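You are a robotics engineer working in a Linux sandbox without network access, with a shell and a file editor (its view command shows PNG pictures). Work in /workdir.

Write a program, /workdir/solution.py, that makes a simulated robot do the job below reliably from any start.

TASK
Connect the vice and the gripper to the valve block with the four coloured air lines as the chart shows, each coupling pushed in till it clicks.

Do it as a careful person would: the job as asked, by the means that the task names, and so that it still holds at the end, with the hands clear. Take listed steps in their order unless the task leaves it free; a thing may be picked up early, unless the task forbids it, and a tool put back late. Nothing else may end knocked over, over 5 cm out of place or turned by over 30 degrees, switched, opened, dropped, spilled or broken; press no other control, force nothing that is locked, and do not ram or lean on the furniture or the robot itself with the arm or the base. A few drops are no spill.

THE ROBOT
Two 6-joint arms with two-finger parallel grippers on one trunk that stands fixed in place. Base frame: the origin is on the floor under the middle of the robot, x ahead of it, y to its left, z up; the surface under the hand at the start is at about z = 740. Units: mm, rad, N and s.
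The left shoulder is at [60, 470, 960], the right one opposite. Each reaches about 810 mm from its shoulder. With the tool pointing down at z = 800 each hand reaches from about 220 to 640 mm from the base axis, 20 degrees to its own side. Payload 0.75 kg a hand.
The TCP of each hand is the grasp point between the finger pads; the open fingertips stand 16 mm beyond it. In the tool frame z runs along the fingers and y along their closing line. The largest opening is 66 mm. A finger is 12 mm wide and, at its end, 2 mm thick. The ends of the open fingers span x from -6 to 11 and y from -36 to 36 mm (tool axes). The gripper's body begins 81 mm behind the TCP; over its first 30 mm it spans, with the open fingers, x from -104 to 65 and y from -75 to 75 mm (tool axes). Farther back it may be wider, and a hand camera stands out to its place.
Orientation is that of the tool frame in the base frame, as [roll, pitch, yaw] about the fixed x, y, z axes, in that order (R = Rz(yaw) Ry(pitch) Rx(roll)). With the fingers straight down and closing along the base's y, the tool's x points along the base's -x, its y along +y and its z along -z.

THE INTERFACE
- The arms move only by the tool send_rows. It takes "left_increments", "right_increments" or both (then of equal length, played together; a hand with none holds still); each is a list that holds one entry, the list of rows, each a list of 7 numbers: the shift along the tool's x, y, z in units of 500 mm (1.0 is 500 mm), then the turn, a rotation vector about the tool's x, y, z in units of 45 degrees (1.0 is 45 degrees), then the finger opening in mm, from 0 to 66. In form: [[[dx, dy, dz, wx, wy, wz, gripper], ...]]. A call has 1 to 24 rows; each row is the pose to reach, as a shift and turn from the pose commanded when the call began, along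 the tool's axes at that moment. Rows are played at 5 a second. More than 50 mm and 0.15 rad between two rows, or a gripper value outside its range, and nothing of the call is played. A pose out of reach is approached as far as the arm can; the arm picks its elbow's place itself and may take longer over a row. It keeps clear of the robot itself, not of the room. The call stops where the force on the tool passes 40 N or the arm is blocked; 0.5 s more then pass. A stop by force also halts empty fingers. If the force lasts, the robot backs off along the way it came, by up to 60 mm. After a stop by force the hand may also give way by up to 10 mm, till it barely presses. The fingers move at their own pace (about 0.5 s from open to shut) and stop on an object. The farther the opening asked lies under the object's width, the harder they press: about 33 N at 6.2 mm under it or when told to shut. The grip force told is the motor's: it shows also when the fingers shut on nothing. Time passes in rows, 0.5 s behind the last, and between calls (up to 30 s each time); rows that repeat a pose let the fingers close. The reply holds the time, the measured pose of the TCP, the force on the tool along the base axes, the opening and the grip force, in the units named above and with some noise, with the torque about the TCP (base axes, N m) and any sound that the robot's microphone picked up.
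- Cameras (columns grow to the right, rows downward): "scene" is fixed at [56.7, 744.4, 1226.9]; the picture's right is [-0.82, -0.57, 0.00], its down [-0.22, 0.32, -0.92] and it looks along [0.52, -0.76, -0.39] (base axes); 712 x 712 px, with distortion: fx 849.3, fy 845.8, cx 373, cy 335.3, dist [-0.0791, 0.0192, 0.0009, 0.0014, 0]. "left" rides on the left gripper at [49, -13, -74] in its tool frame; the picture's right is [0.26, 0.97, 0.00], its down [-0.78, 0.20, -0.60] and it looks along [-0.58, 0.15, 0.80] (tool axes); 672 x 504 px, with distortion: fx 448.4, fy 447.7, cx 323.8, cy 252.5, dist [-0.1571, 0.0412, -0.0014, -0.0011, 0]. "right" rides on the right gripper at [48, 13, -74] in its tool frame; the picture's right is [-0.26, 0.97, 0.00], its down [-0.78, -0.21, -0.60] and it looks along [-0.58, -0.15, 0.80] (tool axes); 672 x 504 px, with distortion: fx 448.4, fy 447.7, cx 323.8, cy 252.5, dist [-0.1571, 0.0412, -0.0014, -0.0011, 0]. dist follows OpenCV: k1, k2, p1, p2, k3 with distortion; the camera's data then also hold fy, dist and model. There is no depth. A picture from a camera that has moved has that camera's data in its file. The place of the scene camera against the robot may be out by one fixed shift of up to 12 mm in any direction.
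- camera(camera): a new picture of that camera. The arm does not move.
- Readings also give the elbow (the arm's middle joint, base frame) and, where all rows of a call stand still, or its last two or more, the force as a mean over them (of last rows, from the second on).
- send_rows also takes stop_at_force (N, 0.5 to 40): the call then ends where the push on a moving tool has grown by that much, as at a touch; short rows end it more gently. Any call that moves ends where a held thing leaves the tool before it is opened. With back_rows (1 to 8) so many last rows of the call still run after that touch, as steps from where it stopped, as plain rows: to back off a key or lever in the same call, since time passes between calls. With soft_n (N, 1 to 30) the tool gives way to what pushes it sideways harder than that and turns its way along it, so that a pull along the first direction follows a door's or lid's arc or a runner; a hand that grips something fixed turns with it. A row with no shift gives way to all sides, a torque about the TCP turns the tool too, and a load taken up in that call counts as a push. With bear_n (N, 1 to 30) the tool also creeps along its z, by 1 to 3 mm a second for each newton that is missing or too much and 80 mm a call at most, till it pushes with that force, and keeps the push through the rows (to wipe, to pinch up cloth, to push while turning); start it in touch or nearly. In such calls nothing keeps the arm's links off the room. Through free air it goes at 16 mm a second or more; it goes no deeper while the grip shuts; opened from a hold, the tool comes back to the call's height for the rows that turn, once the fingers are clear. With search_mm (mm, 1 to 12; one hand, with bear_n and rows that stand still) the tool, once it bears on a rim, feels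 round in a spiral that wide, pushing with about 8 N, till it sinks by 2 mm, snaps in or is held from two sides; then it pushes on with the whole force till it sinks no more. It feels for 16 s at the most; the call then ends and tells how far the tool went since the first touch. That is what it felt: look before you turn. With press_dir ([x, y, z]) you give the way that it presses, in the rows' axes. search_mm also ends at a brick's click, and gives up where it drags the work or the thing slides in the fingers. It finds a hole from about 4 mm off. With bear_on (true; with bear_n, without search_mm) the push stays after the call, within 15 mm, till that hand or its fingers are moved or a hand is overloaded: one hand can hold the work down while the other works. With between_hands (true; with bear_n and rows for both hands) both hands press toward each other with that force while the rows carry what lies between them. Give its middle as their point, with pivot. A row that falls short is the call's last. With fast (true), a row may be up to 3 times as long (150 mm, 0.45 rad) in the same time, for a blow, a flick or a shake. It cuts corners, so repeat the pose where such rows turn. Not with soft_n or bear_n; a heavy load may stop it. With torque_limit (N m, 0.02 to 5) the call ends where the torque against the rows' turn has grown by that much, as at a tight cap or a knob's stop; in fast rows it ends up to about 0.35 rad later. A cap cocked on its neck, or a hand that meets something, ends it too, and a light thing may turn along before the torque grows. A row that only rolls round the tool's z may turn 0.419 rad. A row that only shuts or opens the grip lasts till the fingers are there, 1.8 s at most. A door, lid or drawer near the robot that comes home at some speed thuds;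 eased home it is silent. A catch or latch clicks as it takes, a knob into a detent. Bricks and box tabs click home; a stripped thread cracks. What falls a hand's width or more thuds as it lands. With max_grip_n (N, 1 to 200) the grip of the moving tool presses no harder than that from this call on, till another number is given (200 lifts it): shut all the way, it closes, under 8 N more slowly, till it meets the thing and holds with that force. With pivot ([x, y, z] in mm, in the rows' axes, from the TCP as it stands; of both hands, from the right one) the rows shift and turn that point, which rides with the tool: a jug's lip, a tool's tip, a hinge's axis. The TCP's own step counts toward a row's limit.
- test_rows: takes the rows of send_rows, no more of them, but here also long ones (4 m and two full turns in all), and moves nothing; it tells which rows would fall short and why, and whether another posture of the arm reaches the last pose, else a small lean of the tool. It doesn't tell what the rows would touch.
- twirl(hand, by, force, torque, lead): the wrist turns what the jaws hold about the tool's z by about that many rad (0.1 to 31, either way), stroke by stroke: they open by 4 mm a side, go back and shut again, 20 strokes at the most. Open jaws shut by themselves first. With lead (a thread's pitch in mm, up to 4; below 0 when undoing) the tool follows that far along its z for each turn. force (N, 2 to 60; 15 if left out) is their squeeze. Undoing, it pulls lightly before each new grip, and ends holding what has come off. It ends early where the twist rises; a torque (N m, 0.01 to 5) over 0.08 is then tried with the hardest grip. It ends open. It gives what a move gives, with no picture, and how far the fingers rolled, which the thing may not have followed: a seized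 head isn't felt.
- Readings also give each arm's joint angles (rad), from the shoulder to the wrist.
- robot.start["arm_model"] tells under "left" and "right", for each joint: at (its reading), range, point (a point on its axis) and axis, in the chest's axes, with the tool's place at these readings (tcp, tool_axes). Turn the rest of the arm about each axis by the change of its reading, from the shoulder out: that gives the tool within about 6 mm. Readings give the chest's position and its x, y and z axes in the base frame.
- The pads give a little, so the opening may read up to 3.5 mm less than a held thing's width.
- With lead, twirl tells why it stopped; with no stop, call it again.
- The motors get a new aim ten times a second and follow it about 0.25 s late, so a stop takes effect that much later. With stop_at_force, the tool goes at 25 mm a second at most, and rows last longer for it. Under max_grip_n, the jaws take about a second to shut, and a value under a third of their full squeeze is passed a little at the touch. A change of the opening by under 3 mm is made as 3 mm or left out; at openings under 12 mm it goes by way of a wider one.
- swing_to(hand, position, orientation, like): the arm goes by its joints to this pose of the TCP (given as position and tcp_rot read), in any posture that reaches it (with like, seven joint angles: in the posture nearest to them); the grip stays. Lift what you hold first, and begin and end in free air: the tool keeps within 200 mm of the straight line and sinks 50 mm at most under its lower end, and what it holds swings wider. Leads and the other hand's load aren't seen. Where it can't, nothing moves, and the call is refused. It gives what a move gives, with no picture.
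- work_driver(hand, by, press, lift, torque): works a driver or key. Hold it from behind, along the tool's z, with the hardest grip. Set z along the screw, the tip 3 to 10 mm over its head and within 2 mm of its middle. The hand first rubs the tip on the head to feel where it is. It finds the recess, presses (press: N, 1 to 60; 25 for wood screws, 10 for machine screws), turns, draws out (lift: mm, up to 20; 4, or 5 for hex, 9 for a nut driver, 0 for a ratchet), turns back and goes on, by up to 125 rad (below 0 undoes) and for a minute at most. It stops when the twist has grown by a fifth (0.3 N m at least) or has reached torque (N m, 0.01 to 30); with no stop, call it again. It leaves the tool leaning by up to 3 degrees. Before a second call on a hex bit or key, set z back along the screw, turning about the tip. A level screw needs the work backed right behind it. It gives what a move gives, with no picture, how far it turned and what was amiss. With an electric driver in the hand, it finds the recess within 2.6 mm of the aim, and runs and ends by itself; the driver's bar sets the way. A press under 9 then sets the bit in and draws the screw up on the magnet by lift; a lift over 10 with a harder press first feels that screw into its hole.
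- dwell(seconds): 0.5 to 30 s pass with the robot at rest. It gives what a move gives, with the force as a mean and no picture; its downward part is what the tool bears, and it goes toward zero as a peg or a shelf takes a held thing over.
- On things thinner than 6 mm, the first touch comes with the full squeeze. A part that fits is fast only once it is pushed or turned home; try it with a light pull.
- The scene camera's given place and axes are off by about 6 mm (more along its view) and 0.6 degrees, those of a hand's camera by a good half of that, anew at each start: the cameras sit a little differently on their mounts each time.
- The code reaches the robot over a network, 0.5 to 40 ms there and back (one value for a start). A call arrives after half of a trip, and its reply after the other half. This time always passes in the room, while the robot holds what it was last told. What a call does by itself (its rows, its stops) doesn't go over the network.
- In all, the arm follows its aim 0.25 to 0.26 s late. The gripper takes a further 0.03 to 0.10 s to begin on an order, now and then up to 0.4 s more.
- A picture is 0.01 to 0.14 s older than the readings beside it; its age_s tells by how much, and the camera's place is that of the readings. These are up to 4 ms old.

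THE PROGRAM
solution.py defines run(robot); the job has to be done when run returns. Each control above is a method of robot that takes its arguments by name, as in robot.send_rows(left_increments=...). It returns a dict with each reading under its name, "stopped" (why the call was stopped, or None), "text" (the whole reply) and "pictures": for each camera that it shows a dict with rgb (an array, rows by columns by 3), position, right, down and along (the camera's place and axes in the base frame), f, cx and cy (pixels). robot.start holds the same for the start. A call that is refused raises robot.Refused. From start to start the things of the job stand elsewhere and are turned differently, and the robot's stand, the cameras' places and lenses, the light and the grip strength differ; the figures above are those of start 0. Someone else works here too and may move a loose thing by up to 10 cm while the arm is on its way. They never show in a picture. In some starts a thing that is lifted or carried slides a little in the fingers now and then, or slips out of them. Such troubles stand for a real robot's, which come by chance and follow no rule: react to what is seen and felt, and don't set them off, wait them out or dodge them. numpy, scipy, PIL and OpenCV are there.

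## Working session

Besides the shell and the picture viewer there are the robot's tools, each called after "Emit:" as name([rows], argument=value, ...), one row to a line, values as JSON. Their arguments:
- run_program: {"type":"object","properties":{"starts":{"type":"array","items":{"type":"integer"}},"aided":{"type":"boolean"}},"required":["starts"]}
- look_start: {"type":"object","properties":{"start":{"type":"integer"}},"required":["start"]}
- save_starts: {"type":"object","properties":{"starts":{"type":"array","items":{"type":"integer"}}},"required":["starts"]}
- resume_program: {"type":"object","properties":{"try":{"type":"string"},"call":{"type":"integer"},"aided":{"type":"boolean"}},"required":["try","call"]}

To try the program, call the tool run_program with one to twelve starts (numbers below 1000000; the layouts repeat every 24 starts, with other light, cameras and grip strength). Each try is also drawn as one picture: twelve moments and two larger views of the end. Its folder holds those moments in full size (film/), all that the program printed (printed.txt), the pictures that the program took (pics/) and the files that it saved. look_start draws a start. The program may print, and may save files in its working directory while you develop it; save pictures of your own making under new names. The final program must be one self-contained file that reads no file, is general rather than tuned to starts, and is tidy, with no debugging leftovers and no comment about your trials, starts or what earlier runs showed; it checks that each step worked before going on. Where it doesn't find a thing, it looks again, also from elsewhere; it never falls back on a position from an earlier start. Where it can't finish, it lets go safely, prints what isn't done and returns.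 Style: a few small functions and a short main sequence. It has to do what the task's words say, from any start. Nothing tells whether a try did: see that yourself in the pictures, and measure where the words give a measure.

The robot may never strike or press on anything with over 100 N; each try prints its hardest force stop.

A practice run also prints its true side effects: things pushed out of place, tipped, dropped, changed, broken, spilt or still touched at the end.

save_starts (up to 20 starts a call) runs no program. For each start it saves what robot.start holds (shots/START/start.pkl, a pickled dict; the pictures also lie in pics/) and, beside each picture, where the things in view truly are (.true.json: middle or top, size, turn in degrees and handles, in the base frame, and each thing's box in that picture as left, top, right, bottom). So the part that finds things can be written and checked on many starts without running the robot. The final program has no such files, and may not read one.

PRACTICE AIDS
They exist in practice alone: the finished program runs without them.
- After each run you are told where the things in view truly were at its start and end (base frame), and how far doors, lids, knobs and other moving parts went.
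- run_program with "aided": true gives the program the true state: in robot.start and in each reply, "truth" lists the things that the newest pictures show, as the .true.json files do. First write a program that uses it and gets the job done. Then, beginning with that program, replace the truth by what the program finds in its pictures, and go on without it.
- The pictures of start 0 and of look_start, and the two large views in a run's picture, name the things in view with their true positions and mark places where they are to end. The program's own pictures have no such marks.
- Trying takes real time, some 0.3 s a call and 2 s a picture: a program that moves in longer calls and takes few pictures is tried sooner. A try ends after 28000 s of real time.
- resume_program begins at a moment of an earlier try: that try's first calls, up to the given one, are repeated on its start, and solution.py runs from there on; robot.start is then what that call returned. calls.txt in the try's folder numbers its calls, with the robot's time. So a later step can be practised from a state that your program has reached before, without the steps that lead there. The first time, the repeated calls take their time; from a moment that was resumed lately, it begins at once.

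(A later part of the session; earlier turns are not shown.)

Emit:
run_program(starts=[0,13])

```text
start 0: the program ran to its end; ended at 893 s after 520 calls; force stops 0; side effects: none; picture: runs/016_start0/film.png
truly, at the start (base frame, mm): blue air line middle [469.0, 235.0, 744.0]; blue coupling middle [417.0, 100.0, 747.0], turned 53.0 degrees; blue coupling middle [465.0, 90.0, 747.0], turned 92.0 degrees; yellow air line middle [363.0, -189.0, 744.0]; yellow coupling middle [312.0, -61.0, 747.0], turned 19.0 degrees; yellow coupling middle [356.0, -39.0, 747.0], turned 98.0 degrees; red air line middle [424.0, -206.0, 746.0]; red coupling middle [467.0, -72.0, 747.0], turned 161.0 degrees; red coupling middle [489.0, -79.0, 747.0], turned 154.0 degrees; green air line middle [409.0, 307.0, 744.0]; green coupling middle [325.0, 190.0, 747.0], turned 82.0 degrees; green coupling middle [368.0, 169.0, 747.0], turned 51.0 degrees
truly, at the end (base frame, mm): blue air line middle [403.0, 57.0, 764.0]; blue coupling middle [533.0, -60.0, 782.0], turned -23.0 degrees; blue coupling middle [533.0, 176.0, 782.0], turned 41.0 degrees; yellow air line middle [403.0, 102.0, 763.0]; yellow coupling middle [533.0, 224.0, 781.0], turned 31.0 degrees; yellow coupling middle [533.0, -20.0, 781.0], turned 79.0 degrees; red air line middle [404.0, -101.0, 768.0]; red coupling middle [533.0, 20.0, 782.0], turned 92.0 degrees; red coupling middle [533.0, -224.0, 782.0], turned -91.0 degrees; green air line middle [404.0, -55.0, 760.0]; green coupling middle [532.0, -175.0, 781.0], turned -96.0 degrees; green coupling middle [533.0, 60.0, 781.0], turned -89.0 degrees
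All eight couplings clicked home.

start 13: the program ran to its end; ended at 1719 s after 1006 calls; force stops 6, the hardest at 40 N; side effects: none; picture: runs/016_start13/film.png
truly, at the start (base frame, mm): blue air line middle [417.0, 303.0, 744.0]; blue coupling middle [335.0, 186.0, 747.0], turned 52.0 degrees; blue coupling middle [377.0, 163.0, 747.0], turned 55.0 degrees; yellow air line middle [314.0, -56.0, 745.0]; yellow coupling middle [316.0, 89.0, 747.0], turned -5.0 degrees; yellow coupling middle [364.0, 80.0, 747.0], turned 5.0 degrees; red air line middle [344.0, -131.0, 744.0]; red coupling middle [333.0, 13.0, 747.0], turned 109.0 degrees; red coupling middle [381.0, 8.0, 747.0], turned 80.0 degrees; green air line middle [237.0, 367.0, 744.0]; green coupling middle [240.0, 223.0, 747.0], turned 119.0 degrees; green coupling middle [287.0, 232.0, 747.0], turned 88.0 degrees
truly, at the end (base frame, mm): blue air line middle [302.0, 106.0, 767.0]; blue coupling middle [433.0, -9.0, 782.0], turned -91.0 degrees; blue coupling middle [433.0, 226.0, 782.0], turned 89.0 degrees; yellow air line middle [322.0, 121.0, 774.0]; yellow coupling middle [433.0, 273.0, 782.0], turned 16.0 degrees; yellow coupling middle [433.0, 30.0, 781.0], turned 69.0 degrees; red air line middle [311.0, -66.0, 765.0]; red coupling middle [433.0, 69.0, 782.0], turned 92.0 degrees; red coupling middle [433.0, -174.0, 781.0], turned 88.0 degrees; green air line middle [335.0, 25.0, 795.0]; green coupling middle [433.0, -125.0, 782.0], turned 87.0 degrees; green coupling middle [432.0, 109.0, 782.0], turned -80.0 degrees
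All eight couplings clicked home.
```

```bash
cd /workdir; ls; ls dev; ls runs | tail -20; wc -l dev/p*.py solution.py
```

```text
__pycache__
dev
pics
runs
shots
solution.py
start0
v
__pycache__
base.py
dbg.py
ds.py
e1.py
lay.py
logsheet.py
mk.sh
mkx.sh
old_p4_job_v1.py
p1_vision.py
p2_arm.py
p3_survey.py
p4_job.py
p9_dbg.py
poses.pkl
resume.py
ringobs.pkl
sheet.py
t1.py
t10.py
t11.py
t12.py
t13.py
t14.py
t15.py
t16.py
t17.py
t2.py
t3.py
t4.py
t5.py
t6.py
t7.py
t8.py
t9.py
tracer.py
vis0.py
vis_st.py
x1.py
x2.py
x3.py
x4.py
x5.py
007_start23
007_start8
008_start0
008_start1
008_start8
009_start0
009_start1
010_start0
010_start1
011_start0
011_start1
012_start0
012_start1
013_start1
013_start14
014_start0
014_start1
015_start0
016_start0
016_start13
   390 dev/p1_vision.py
   147 dev/p2_arm.py
    82 dev/p3_survey.py
   560 dev/p4_job.py
     7 dev/p9_dbg.py
  1186 solution.py
  2372 total
```

```bash
cd /workdir; cat dev/p4_job.py
```

```text
# ---------------------------------------------------------------- room for the hand

# Boxes as (low corner, high corner): the blocks with what stands on them (row frame), the robot's own platform (base frame).
BLOCKS = [((0, 150, -43), (120, 252, 32)), ((10, 155, 32), (110, 247, 57)), ((0, -81, -43), (60, 81, 27)),
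          ((12, -62, 27), (70, 62, 57)), ((0, -245, -43), (60, -157, 27)), ((12, -235, 27), (45, -167, 87))]
PLATFORM = [((-300, -600, 770), (160, 600, 833))]
BENCH_DEPTH = 275.0  # from the ports to the bench's near edge
OPEN, WIDE, SHUT_ON_HEXAGON = 28.0, 66.0, 15.0
PAD = np.array([2.5, 0.0, 8.0])  # the place between the pads that takes a coupling's axis (tool frame)
LEAN, GRIP_AT = 18.0, -6.0
SEATED_DEPTH, DETENT_DEPTH = TIP - HEX_FRONT, 8.0

# Where an end may be gripped: place along it, turn of the hand, cost. A cost under 1 means that it can be plugged so.
END_GRIPS = [(GRIP_AT + shift, 0, abs(shift) / 40) for shift in (0, -3, 6)] + [(-3, 180, 1.0)]
END_GRIPS += [(along, turn, 1.0 + abs(along) / 200) for along in (19, -27, -40, -52) for turn in (0, 180)]
HOSE_GRIPS = [(0, 0, 0.0), (0, 180, 0.0)]
FINGER_PATH = np.array([(x, side * y, z) for x in (-6, -2, 3, 7, 11) for y in (13.5, 16.5) for z in (13, 8, 0, -12, -24) for side in (-1, 1)])


def hand_points(opening):
    """Points on the hand's outside (tool frame), the fingertips' corners first."""
    sections = [((-6, 11), 2, 16), ((-11, 15), 7, 0), ((-16, 20), 12, -15), ((-20, 24), 17, -32), ((-25, 28), 20, -48), ((-20, 22), 20, -65)]
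    fingers = [(x, side * (opening / 2 + thick), z) for xs, thick, z in sections for x in xs for side in (-1, 1)]
    rail = [(x, y, -78) for x in (-20, 20) for y in (-75, -55, 55, 75)]
    cameras = [(x, y, z) for x, z in ((45, -80), (64, -74), (-70, -110), (-108, -100)) for y in (-24, 24)]
    return np.array(fingers + rail + cameras, float)


FINGERTIPS = hand_points(SHUT_ON_HEXAGON)[:4]


def gap_to(boxes, points):
    low, high = np.array(boxes, float).transpose(1, 0, 2)
    return np.maximum(low - points[:, None], points[:, None] - high).max(2).min()


def grip_pose(coupling, along=GRIP_AT, turn=0, lean=LEAN, roll=0):
    """The tool around a lying coupling or hose, with the fingertips no lower than the bench."""
    tool = coupling @ tool_pose((along, 0, 0), turn, lean, roll) @ Pose(-PAD)
    floor = min(coupling.pos[2] - LYING_Z, 1.5) + BENCH_Z
    too_low = floor - (tool @ FINGERTIPS)[:, 2].min()
    return tool.shifted(tool.rot[:, 2] * max(too_low, 0) / tool.rot[2, 2])


def backed_off(tool, by):
    return tool @ Pose((0, 0, -by))


def at_port(port, held, depth, roll):
    """The tool's pose that holds the nipple so deep in the port."""
    return port @ Pose.of((depth - TIP, 0, 0), roll=roll) @ held.inverse()


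def distance(a, b):
    return np.linalg.norm(a.pos - b.pos)


class Job:
    """What is known of the work: where the ports are, which line goes where, what is done and what was last seen."""

    def __init__(self, arms, row, wiring):
        self.arms, self.row, self.wiring = arms, row, wiring
        self.seated, self.tried, self.views, self.last_arm = set(), [], [], arms[0]

    def port(self, index):
        return port_of(self.row, index)

    def free_ports(self, colour):
        return [index for index in self.wiring[colour] if index not in self.seated]

    def plugged(self, colour):
        """The poses of the line's ends that sit in their ports."""
        return [self.port(index) @ Pose((-HEX_FRONT, 0, 0)) for index in self.wiring[colour] if index in self.seated]

    def tries_near(self, pose, within):
        return sum(distance(pose, other) < within for other in self.tried)

    def use(self, arm):
        """Gets the other arm out of the way."""
        self.last_arm = arm
        park(next(other for other in self.arms if other is not arm))

    def room(self, tool, opening=OPEN):
        """How far the hand stays from the blocks, the seated couplings and the platform."""
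        plugs = [((-45, PORT_Y[index] - 8, -8), (0, PORT_Y[index] + 8, 8)) for index in self.seated]
        points = tool @ hand_points(opening)
        return min(gap_to(BLOCKS + plugs, self.row.inverse() @ points), gap_to(PLATFORM, points) - 8)

    def roll_for(self, arm, index, held=None):
        """The least roll about the port's axis with which the arm can plug it, or None."""
        lying = Pose((0, 0, LYING_Z))
        margin = 8 if held else 14
        for roll in -arm.sign * np.arange(0, 43 if held else 37, 6):
            tool = at_port(self.port(index), held or grip_pose(lying).inverse() @ lying, 7, roll)
            if arm.reaches(tool, margin) and self.room(tool) > 2:
                return roll
        return None

    def grips(self, arm, thing, places=END_GRIPS):
        """The arm's ways to take a lying thing, as (cost, tool pose, whether it can be plugged so)."""
        found = []
        for (along, turn, cost), lean, roll in product(places, (LEAN, 10, 25), (0, -12, 12, -24, 24)):
            tool = grip_pose(thing, along, turn, lean, roll)
            if arm.reaches(tool, 4) and arm.reaches(tool.shifted(UP * 100)) and self.room(tool) > 6:
                extra = abs(lean - LEAN) / 50 + abs(roll) / 100 + 0.4 * self.tries_near(tool, 7)
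                found.append((cost + extra, tool, cost < 1))
        return found


# ---------------------------------------------------------------- looking over the bench

# Places from which a hand looks down on the bench: back, aside, up, heading, lean (row frame, left arm's signs).
OVERVIEWS = [(185, 250, 280, -88, -24), (185, 420, 280, -88, -24), (240, 150, 230, -50, -20), (130, 320, 260, -15, -20)]
MAP_STEP = 2.5


def overviews(job):
    """Takes one overview after another, with the last used arm first, and yields each."""
    job.views = []
    for back, aside, up, heading, lean in OVERVIEWS:
        for arm in sorted(job.arms, key=lambda arm: arm is not job.last_arm):
            poses = [tool_pose(job.row @ (-back, (aside + more) * arm.sign, up), job.row.heading + heading * arm.sign, lean) for more in (0, 40, 80)]
            for pose in [pose for pose in poses if arm.reaches(pose)][:1]:
                job.use(arm)
                arm.opening = WIDE
                rise_to(arm, pose)
                job.views.append(with_bare(arm.look(), 6))
                yield job.views[-1][0]


def look_all_over(job):
    for _, view in zip(range(4), overviews(job)):
        trace("pic", "map", view, [], [])  #DBG


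def line_map(job, colour):
    """Where the overviews show a line on the bench: all its points, and poses along its bare hose."""
    xs, ys = np.arange(-BENCH_DEPTH - 20, -8, MAP_STEP), np.arange(-640, 640, MAP_STEP)
    grid = job.row @ np.stack(np.meshgrid(xs, ys, [LYING_Z - 3 - PORT_Z], indexing="ij"), -1)[:, :, 0]
    steepness = np.array([unit(view.camera.pos - grid)[..., 2] * (view.sample(view.val, grid) > 0.3) for view, _ in job.views])
    paints = np.array([view.sample(view.paint[colour], grid) for view, _ in job.views])
    mask = (np.take_along_axis(paints, steepness.argmax(0)[None], 0)[0] > 0.5) & (steepness.max(0) > 0.6)
    labels, _ = ndimage.label(ndimage.binary_dilation(mask, iterations=3))
    mask &= np.bincount(labels[mask], minlength=labels.max() + 1)[labels] > 60
    points, hose = grid[mask], []
    for point in points[::6]:
        around = points[np.linalg.norm(points - point, axis=1) < 17]
        spreads, axes = np.linalg.eigh(np.cov(around[:, :2].T)) if len(around) > 14 else (None, None)
        if axes is not None and spreads[0] < 9 and spreads[1] > 55:
            hose.append(Pose.of((*around.mean(0)[:2], LYING_Z), np.degrees(np.arctan2(axes[1, 1], axes[0, 1]))))
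    return points, hose


def loose_couplings(job, view, colour, middle, radius):
    """The couplings around a point that are neither plugged nor part of the blocks or the chart, as (pose, likeness)."""
    def is_loose(pose):
        x, y, _ = job.row.inverse() @ pose.pos
        ray = unit(pose.pos - view.camera.pos)
        on_plug = any(np.linalg.norm(np.cross(end.pos - view.camera.pos, ray)) < 16 for end in job.plugged(colour))
        return x < (-8 if abs(y) < 260 else 90) and ray[2] < -0.5 and not on_plug
    return [(pose, score) for pose, score in level_couplings(view, colour, middle, radius) if score > 0.6 and is_loose(pose)]


def find_ends(job, colour):
    """The line's loose ends. Looks from more places until it is sure of them all."""
    wanted, seen, ends = len(job.free_ports(colour)), [], []
    for view in overviews(job):
        found = loose_couplings(job, view, colour, np.r_[view.camera.pos[:2], LYING_Z], 330)
        trace("pic", "over", view, [f[0] for f in found], [], [(p.pos.round().tolist(), round(p.heading), round(float(s), 2)) for p, s in found])  #DBG
        seen += [(score - 0.08 * job.tries_near(pose, 20), pose) for pose, score in found]
        ends = []
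        for score, pose in sorted(seen, key=lambda item: -item[0]):
            if len(ends) < wanted and all(np.any(np.abs(other.inverse() @ pose.pos) > (36, 14, 50)) for _, other in ends):
                ends.append((score, pose))
        if len(ends) == wanted and ends[-1][0] > 0.84 - 0.03 * len(job.views):
            break
    return [pose for score, pose in ends if score > 0.5]


# ---------------------------------------------------------------- taking and laying down

def see_lying(view, colour, guesses):
    """The exact pose of a lying or propped coupling, from the guess that fits the picture best, or None."""
    fits = []
    for guess in guesses:
        pose, _ = best_nearby(view, colour, guess, np.arange(-6, 7, 2), np.arange(-4.5, 5, 1.5), (-4, 0, 4), (-6, 0, 6), (-14, 0, 14))
        fits.append(fit_coupling(view, colour, pose, (3, 3, 4, 10, 6, 4)))
    trace("pic", "lying", view, [f[0] for f in fits], [], *[x for f in fits for x in f])  #DBG
    pose, share = max(fits, key=lambda fit: fit[1], default=(None, 0))
    if share < 0.55:
        return None
    pitch = -np.degrees(np.arcsin(pose.axis[2]))
    return Pose.of(pose.pos, pose.heading, pitch if abs(pitch) > 5 else 0)


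def inspect(job, arm, colour, guess):
    """Brings the hand's camera close over a coupling. Returns the picture and the coupling's exact pose, or None."""
    heading = min(job.grips(arm, guess), key=lambda grip: grip[0])[1].heading + 180
    tools = [tool_pose(Pose.of(guess.pos, heading) @ (-back, 0, up), heading, lean, roll)
             for up, roll, (back, lean) in product((95, 120, 150), (0, -15, 15), ((45, 8), (20, -5), (0, -15), (60, 20)))]
    tool = next((tool for tool in tools if arm.reaches(tool) and job.room(tool, WIDE) > 10), None)
    if not tool or not arm.move(tool.shifted(UP * 30), tool):
        return None, None
    view = arm.look()
    found = [seen for lift in (0, 15, 30) for seen in loose_couplings(job, view, colour, guess.pos + UP * lift, 60)]
    found.sort(key=lambda seen: np.linalg.norm((seen[0].pos - guess.pos)[:2]) / 150 - seen[1])
    return view, see_lying(view, colour, [pose for pose, _ in found[:2]])


def close_on(arm, tool):
    """Goes down the last stretch to a grip and shuts the fingers. Tells whether they hold something of a line's size."""
    if not (arm.move(backed_off(tool, 9), pace=8) and arm.move(backed_off(tool, 1), pace=5)):
        return False
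    arm.grip(0)
    trace("gripped", arm.width, arm.grasp)  #DBG
    return 2 < arm.width < 19


def pick(job, arm, colour, guess):
    """Takes hold of a line's end and lifts it. Returns the coupling's pose in the tool frame and whether that is fit to plug."""
    view, coupling = inspect(job, arm, colour, guess)
    grips = job.grips(arm, coupling) if coupling else []
    job.tried.append(guess)
    if not grips:
        return None, False
    views = job.views + [with_bare(view, 1)]
    costs = [cost + 8 * crowding(views, tool @ FINGER_PATH).mean() for cost, tool, _ in grips]
    _, tool, fit_to_plug = grips[int(np.argmin(costs))]
    held = tool.inverse() @ coupling
    trace("grip", min(costs), grips[int(np.argmin(costs))][0], fit_to_plug, held, 'best plug', min([c for c, g in zip(costs, grips) if g[2]], default=9))  #DBG
    job.tried[-1] = tool
    arm.opening = OPEN
    arm.move(backed_off(tool, 45).shifted(UP * 40), backed_off(tool, 45), backed_off(tool, 22), pace=15)
    if fit_to_plug:
        coupling = see_lying(arm.look(), colour, [coupling])
        if not coupling:
            return None, False
        tool = grip_like(tool, coupling, held)
    if not close_on(arm, tool):
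        return None, False
    held = arm.pose.inverse() @ coupling
    fit_to_plug &= 12 < arm.width < 17
    arm.move(backed_off(arm.pose, 25), backed_off(arm.pose, 25).shifted(UP * 65), pace=15)
    return (held, fit_to_plug) if arm.width > 2 else (None, False)


def grip_like(tool, coupling, held):
    """The planned grip, carried over to where the coupling has now been seen."""
    moved = coupling @ held.inverse()
    lowest = min(coupling.pos[2] - LYING_Z, 1.5) + BENCH_Z - (moved @ FINGERTIPS)[:, 2].min()
    return moved.shifted(UP * max(lowest, 0))


def let_go(arm):
    """Opens the fingers a little and draws them back."""
    arm.grip(OPEN)
    arm.move(backed_off(arm.pose, 45), pace=15)


def lay_down(arm, tool):
    """Lowers what the hand holds at the tool's place until the fingertips are at the bench, and lets go."""
    tool = tool.shifted(UP * (BENCH_Z + 2 - (tool @ FINGERTIPS)[:, 2].min()))
    if arm.move(tool.shifted(UP * 70), pace=20):
        arm.move(tool.shifted(UP * 15), tool, pace=12)
    let_go(arm)


def put_down(job, arm, colour, index, held):
    """Lays the held end on a bare spot from where an arm can take it to its port."""
    here, others = arm.pose @ held, [other for other in COLOURS if other != colour]
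    takers = [taker for taker in job.arms if job.roll_for(taker, index) is not None]
    lanes = [PORT_Y[port] for port in job.wiring[colour] if port != index]
    patch = np.array(list(product(range(-60, 41, 8), range(-28, 29, 7), (-4, 10, 24))), float)
    options = []
    for back, y, heading in product(range(70, 191, 20), range(-360, 361, 20), (0, -20, 20, -40, 40, -65, 65, -90, 90, -135, 135)):
        spot = job.row @ Pose.of((-back, y, LYING_Z + 1 - PORT_Z), heading)
        cost = abs(heading) / 150 + distance(spot, here) / 600 + abs(y - PORT_Y[index]) / 600 + abs(back - 110) / 300
        cost += 2 * any(distance(spot, end) > 380 for end in job.plugged(colour)) + sum(max(0, 1 - abs(y - lane) / 70) for lane in lanes)
        options.append((cost, spot))
    best = (np.inf, arm.pose)
    for cost, spot in sorted(options, key=lambda option: option[0]):
        if cost >= best[0]:
            break
        for tool in (spot @ Pose.of(roll=roll) @ held.inverse() for roll in (0, -20 * arm.sign)):
            if arm.reaches(tool.shifted(UP * 60), 5) and job.room(tool) > 8:
                spare = max((585 - taker.stretch(grip_pose(spot, roll=12 * -taker.sign)) for taker in takers if taker.reaches(grip_pose(spot), -30)), default=-90)
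                total = cost + max(0, 50 - spare) / 50 + 10 * crowding(job.views, spot @ patch, others).mean() + 0.5 * job.tries_near(spot, 40)
                best = min(best, (total, tool), key=lambda option: option[0])
                break
    trace("put", best[0], best[1] @ held)  #DBG
    lay_down(arm, best[1])


def haul(job, hose, cost_of, goal_of, lift):
    """Takes a hose at the cheapest clear spot and pulls it over the bench to a goal. Tells whether it got hold of it."""
    best = (np.inf, None, None, None)
    for spot in sorted(hose, key=cost_of)[:60]:
        if cost_of(spot) >= best[0]:
            break
        on_bench = (job.row.inverse() @ spot.pos)[0] > 12 - BENCH_DEPTH
        for arm in job.arms if on_bench else []:
            for cost, tool, _ in sorted(job.grips(arm, spot, HOSE_GRIPS), key=lambda grip: grip[0])[:4]:
                goal = goal_of(spot) @ spot.inverse() @ tool
                cost += cost_of(spot) + 8 * crowding(job.views, tool @ FINGER_PATH).mean() + 0.5 * job.tries_near(tool, 25)
                if cost < best[0] and arm.reaches(goal) and arm.reaches(goal.shifted(UP * max(lift, 70))) and job.room(goal) > 6:
                    best = (cost, arm, tool, goal)
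    _, arm, tool, goal = best
    trace("HAUL", best[0], arm and arm.side, tool, goal)  #DBG
    if not arm:
        return False
    job.use(arm)
    job.tried.append(tool)
    arm.opening = OPEN
    rise_to(arm, backed_off(tool, 45).shifted(UP * 70))
    held = arm.move(backed_off(tool, 45), backed_off(tool, 22), pace=15) and close_on(arm, tool)
    if held and arm.move(tool.shifted(UP * lift), goal.shifted(UP * lift), pace=15):
        arm.move(goal.shifted(UP * 3), pace=15)
    let_go(arm)
    return held


# ---------------------------------------------------------------- making room

CLEAR_OF_PORTS = 265.0  # lines that wait for their turn lie farther aside than this (row frame)
LANES = (65.0, 170.0)  # and so far from the ports


def pull_aside(job, colour, side, lane):
    """Pulls a line by its bend until it lies clear of the stretch in front of the ports. Tells whether it had to."""
    points, hose = line_map(job, colour)
    asides = side * (job.row.inverse() @ points)[:, 1]
    if not hose or asides.min() > CLEAR_OF_PORTS - 25:
        return False
    ends = points[asides < asides.min() + 50].mean(0)
    length = max(np.linalg.norm(spot.pos - ends) for spot in hose)

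    def goal_of(spot):
        trailing = np.degrees(np.arctan2(*(spot.pos - ends)[1::-1]))
        aside = CLEAR_OF_PORTS + 25 + np.linalg.norm(spot.pos - ends)
        return Pose.of(job.row @ (-lane, side * aside, LYING_Z - PORT_Z), spot.heading + 90 * side - trailing)
    return haul(job, hose, lambda spot: (length - np.linalg.norm(spot.pos - ends)) / 40, goal_of, 25)


def make_room(job):
    """Pulls all lines but the first aside, so that each can later be laid over the finished ones. Returns the lines' order."""
    look_all_over(job)
    middles = {colour: job.row.inverse() @ line_map(job, colour)[0] for colour in COLOURS}
    middles = {colour: points.mean(0) if len(points) else np.array([-BENCH_DEPTH, 1, 0]) for colour, points in middles.items()}
    sides = {colour: np.sign(middle[1]) for colour, middle in middles.items()}
    order = sorted(COLOURS, key=lambda colour: min(sides[colour] * job.port(index).pos[1] for index in job.wiring[colour]))
    trace("ORDER", order, middles)  #DBG
    for _ in range(3):
        moved = False
        for colour in sorted(order[1:], key=lambda colour: -middles[colour][0]):
            nearer = any(sides[other] == sides[colour] and middles[other][0] > middles[colour][0] for other in COLOURS)
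            if pull_aside(job, colour, sides[colour], LANES[nearer]):
                moved = True
                look_all_over(job)
        if not moved:
            break
    return [(colour, sides[colour]) for colour in order]


def bring_out(job, colour, side):
    """Lifts a line by its hose and lays it elsewhere, to bring out an end that is covered or hangs over the edge."""
    points, hose = line_map(job, colour)
    anchor = next(iter(job.plugged(colour)), job.row @ Pose((0, 0, 0)))

    def goal_of(spot):
        length = max(distance(spot, anchor), 150)
        turn = side if job.tries_near(spot, 1000) % 6 < 4 else -side
        pos = anchor.pos * (1, 1, 0) + (-80, turn * np.sqrt(length ** 2 - 80 ** 2), LYING_Z)
        before, after = (np.degrees(np.arctan2(*(p - anchor.pos)[1::-1])) for p in (spot.pos, pos))
        return Pose.of(pos, spot.heading + after - before)
    return haul(job, hose, lambda spot: abs(distance(spot, anchor) - 330) / 80, goal_of, 130)


# ---------------------------------------------------------------- plugging

def see_held(arm, view, colour, held):
    """The held coupling's pose in the tool frame as the picture shows it, or None."""
    spread, shifts = (3, 2, 3, 15, 6, 2), (np.arange(-12, 12.1, 1.5), (-2, 0, 2), np.arange(-6, 6.1, 1.5))
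    pose, share = fit_coupling(view, colour, arm.pose @ held, spread)
    if share < 0.85:
        guess, _ = best_nearby(view, colour, arm.pose @ held, *shifts, pitches=range(-24, 25, 6))
        pose, share = max((pose, share), fit_coupling(view, colour, guess, spread), key=lambda fit: fit[1])
    seen = arm.pose.inverse() @ pose
    trace("pic", "held", view, [pose], [], seen, share)  #DBG
    across = unit(np.cross(np.cross(seen.axis, (0, 1, 0)), seen.axis))
    return Pose(seen.pos, np.c_[seen.axis, across, np.cross(seen.axis, across)]) if share > 0.55 else None


def see_port(view, port, coupling):
    """The port's pose, corrected by its ring as seen past the held coupling."""
    hidden = [hull_of(view, coupling, part) for part in (NIPPLE, HEXAGON)]
    seen, share = fit_outline(view, port, lambda trial: ring_outline(view, trial, [0], hidden), (3, 3, 3, 0.1, 0.1, 0.1), (12, 6, 3, 2))
    trace("pic", "ring", view, [coupling], [seen], seen.pos - port.pos, share)  #DBG
    return seen if share > 0.45 else port


def tip_in(port, arm, held):
    """Where the nipple's tip is in the port's frame."""
    return port.inverse() @ (arm.pose @ held @ (TIP, 0, 0))


def feel_in(arm, port, held):
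    """Presses lightly along the port's axis. Tells whether the nipple went into the hole."""
    for force in (5, 10, 14, 16):
        arm.press(arm.pose @ held.pos, port.axis, force)
        depth = tip_in(port, arm, held)[0]
        trace("tip", force, tip_in(port, arm, held))  #DBG
        if arm.clicked or (force > 12 and depth > 5):
            return True
        if force > 8 and depth < 2.5:
            break
    arm.press(arm.pose @ held.pos, port.axis, 0)
    return False


def push_home(arm, port, held, forces):
    """Pushes firmly, harder each time, until it clicks or slides in the fingers. Then eases off."""
    for force in forces:
        if arm.clicked or arm.width < 3 or tip_in(port, arm, held)[0] > SEATED_DEPTH + 1:
            break
        if not arm.lead.any():
            arm.press(arm.pose @ held.pos, port.axis, 12)
        arm.shove(arm.pose @ held.pos, port.axis, force)
        trace("tip", 'shove', force, tip_in(port, arm, held))  #DBG
    arm.press(arm.pose @ held.pos, port.axis, 0)


def insert(job, arm, colour, index, held):
    """Steers the held coupling into a port. Returns the port's and the coupling's poses as seen, and whether it went in."""
    port = job.port(index)
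    for attempt in range(4):
        roll = job.roll_for(arm, index, held)
        if roll is None:
            break
        start = at_port(port, held, -45, roll)
        arm.move(*[start.shifted(UP * 60)] * (attempt == 0), start, at_port(port, held, -32, roll), pace=20)
        view = arm.look()
        seen = see_held(arm, view, colour, held) if arm.width > 10 else None
        held = seen or held
        roll = job.roll_for(arm, index, held)
        if not seen or roll is None:
            break
        port = see_port(view, port, arm.pose @ held)
        for depth in (-20, -11, -5, 0, 3):
            aside = port.rot @ (tip_in(port, arm, held) * (0, 0.3, 0.3)) * (depth > -10)
            arm.move(at_port(port, held, depth, roll).shifted(aside), pace=5)
            trace("tip", tip_in(port, arm, held))  #DBG
            if depth == -11:
                port = see_port(arm.look(), port, arm.pose @ held)
        if arm.width > 10 and feel_in(arm, port, held):
            return port, held, True
        arm.move(arm.pose.shifted(-12 * port.axis), pace=5)
    return port, held, False


def take_ferrule(arm, port):
    """Shifts the grip on a half-inserted coupling to behind its hexagon, past which the fingers cannot slide."""
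    coupling = port @ Pose((DETENT_DEPTH - TIP, 0, 0))
    tool = Pose(coupling @ (-28, 0, 0), arm.pose.rot) @ Pose(-PAD)
    arm.grip(OPEN - 4)
    arm.move(tool.shifted(-6 * port.axis), pace=6)
    arm.move(tool, pace=3)
    arm.grip(0)
    trace("regrip", arm.width)  #DBG
    return arm.pose.inverse() @ coupling


def plug(job, arm, colour, index, held):
    """Takes the held coupling to its port and pushes it in until it clicks; failing that, lays it down again."""
    arm.clicked = False
    port, held, entered = insert(job, arm, colour, index, held)
    if entered:
        push_home(arm, port, held, (27, 32))
        for forces in ((28, 33, 37), (33, 37, 41)):
            if not arm.clicked and arm.width > 3:
                held = take_ferrule(arm, port)
                push_home(arm, port, held, forces)
    trace("PLUG", colour, PORTS[index], arm.clicked)  #DBG
    if arm.clicked:
        job.seated.add(index)
        job.tried = []
    if arm.clicked or arm.width < 2:
        let_go(arm)
    else:
        arm.move(arm.pose.shifted(-30 * port.axis), arm.pose.shifted(UP * 60 - 30 * port.axis), pace=10)
        put_down(job, arm, colour, index, held)


# ---------------------------------------------------------------- the job

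def pairings(job, colour, ends):
    """Which end should go to which port, as (cost, end, port), so that the hose keeps its bend and drags the other end least."""
    ports = job.free_ports(colour)
    if len(ports) == 2 and len(ends) == 2 and distance(*ends) > 120:
        ends = sorted(ends, key=lambda end: -end.pos[1])
        return [(distance(job.port(port), other) / 300, end, port) for end, other, port in zip(ends, ends[::-1], ports)]
    found = []
    for end, other in zip(ends, ends[::-1]):
        far = max(ports, key=lambda port: abs(job.port(port).pos[1] - end.pos[1]))
        on_its_side = ((other.inverse() @ end.pos)[1] > 0) == (far == ports[0])
        found.append((0.0 if on_its_side else 0.8, end, far))
    return found


def next_move(job, colour):
    """The (arm, end, port) to work on next, or None if no end can be found and reached."""
    options = []
    for (cost, end, index), arm in product(pairings(job, colour, find_ends(job, colour)), job.arms):
        grip = min((cost for cost, _, _ in job.grips(arm, end)), default=None)
        if grip is not None and job.tries_near(end, 25) < 3:
            handing_on = 0.9 * (job.roll_for(arm, index) is None)
            options.append((cost + grip + handing_on + 0.4 * job.tries_near(end, 25) + arm.stretch(grip_pose(end)) / 1000, (arm, end, index)))
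    return min(options, key=lambda option: option[0], default=(0, None))[1]


def connect_line(job, colour, side):
    job.last_arm, job.tried = job.arms[int(side < 0)], []
    for _ in range(12):
        if not job.free_ports(colour):
            return
        trace("state", job, colour, side)  #DBG
        move = next_move(job, colour)
        if not move:
            bring_out(job, colour, side)
            continue
        arm, end, index = move
        trace("WORK", arm.side, colour, end, PORTS[index], job.roll_for(arm, index))  #DBG
        job.use(arm)
        held, fit_to_plug = pick(job, arm, colour, end)
        if fit_to_plug and job.roll_for(arm, index, held) is not None:
            plug(job, arm, colour, index, held)
        elif held:
            put_down(job, arm, colour, index, held)
        else:
            let_go(arm)


def run(robot):
    arms = [Arm(robot, "left"), Arm(robot, "right")]
    row = survey(arms)
    wiring = row and read_wiring(arms, row)
    if not wiring:
        print("Nothing is connected: the ports or the chart could not be made out.")
        return
    job = Job(arms, row, wiring)
    trace("state", job, None, None)  #DBG
    order = make_room(job)
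    trace("order", order)  #DBG
    for colour, side in order * 2:
        connect_line(job, colour, side)
    for arm in arms:
        park(arm)
    missing = [name for index, name in enumerate(PORTS) if index not in job.seated]
    print("Not connected: " + ", ".join(missing) if missing else "All eight couplings clicked home.")
```

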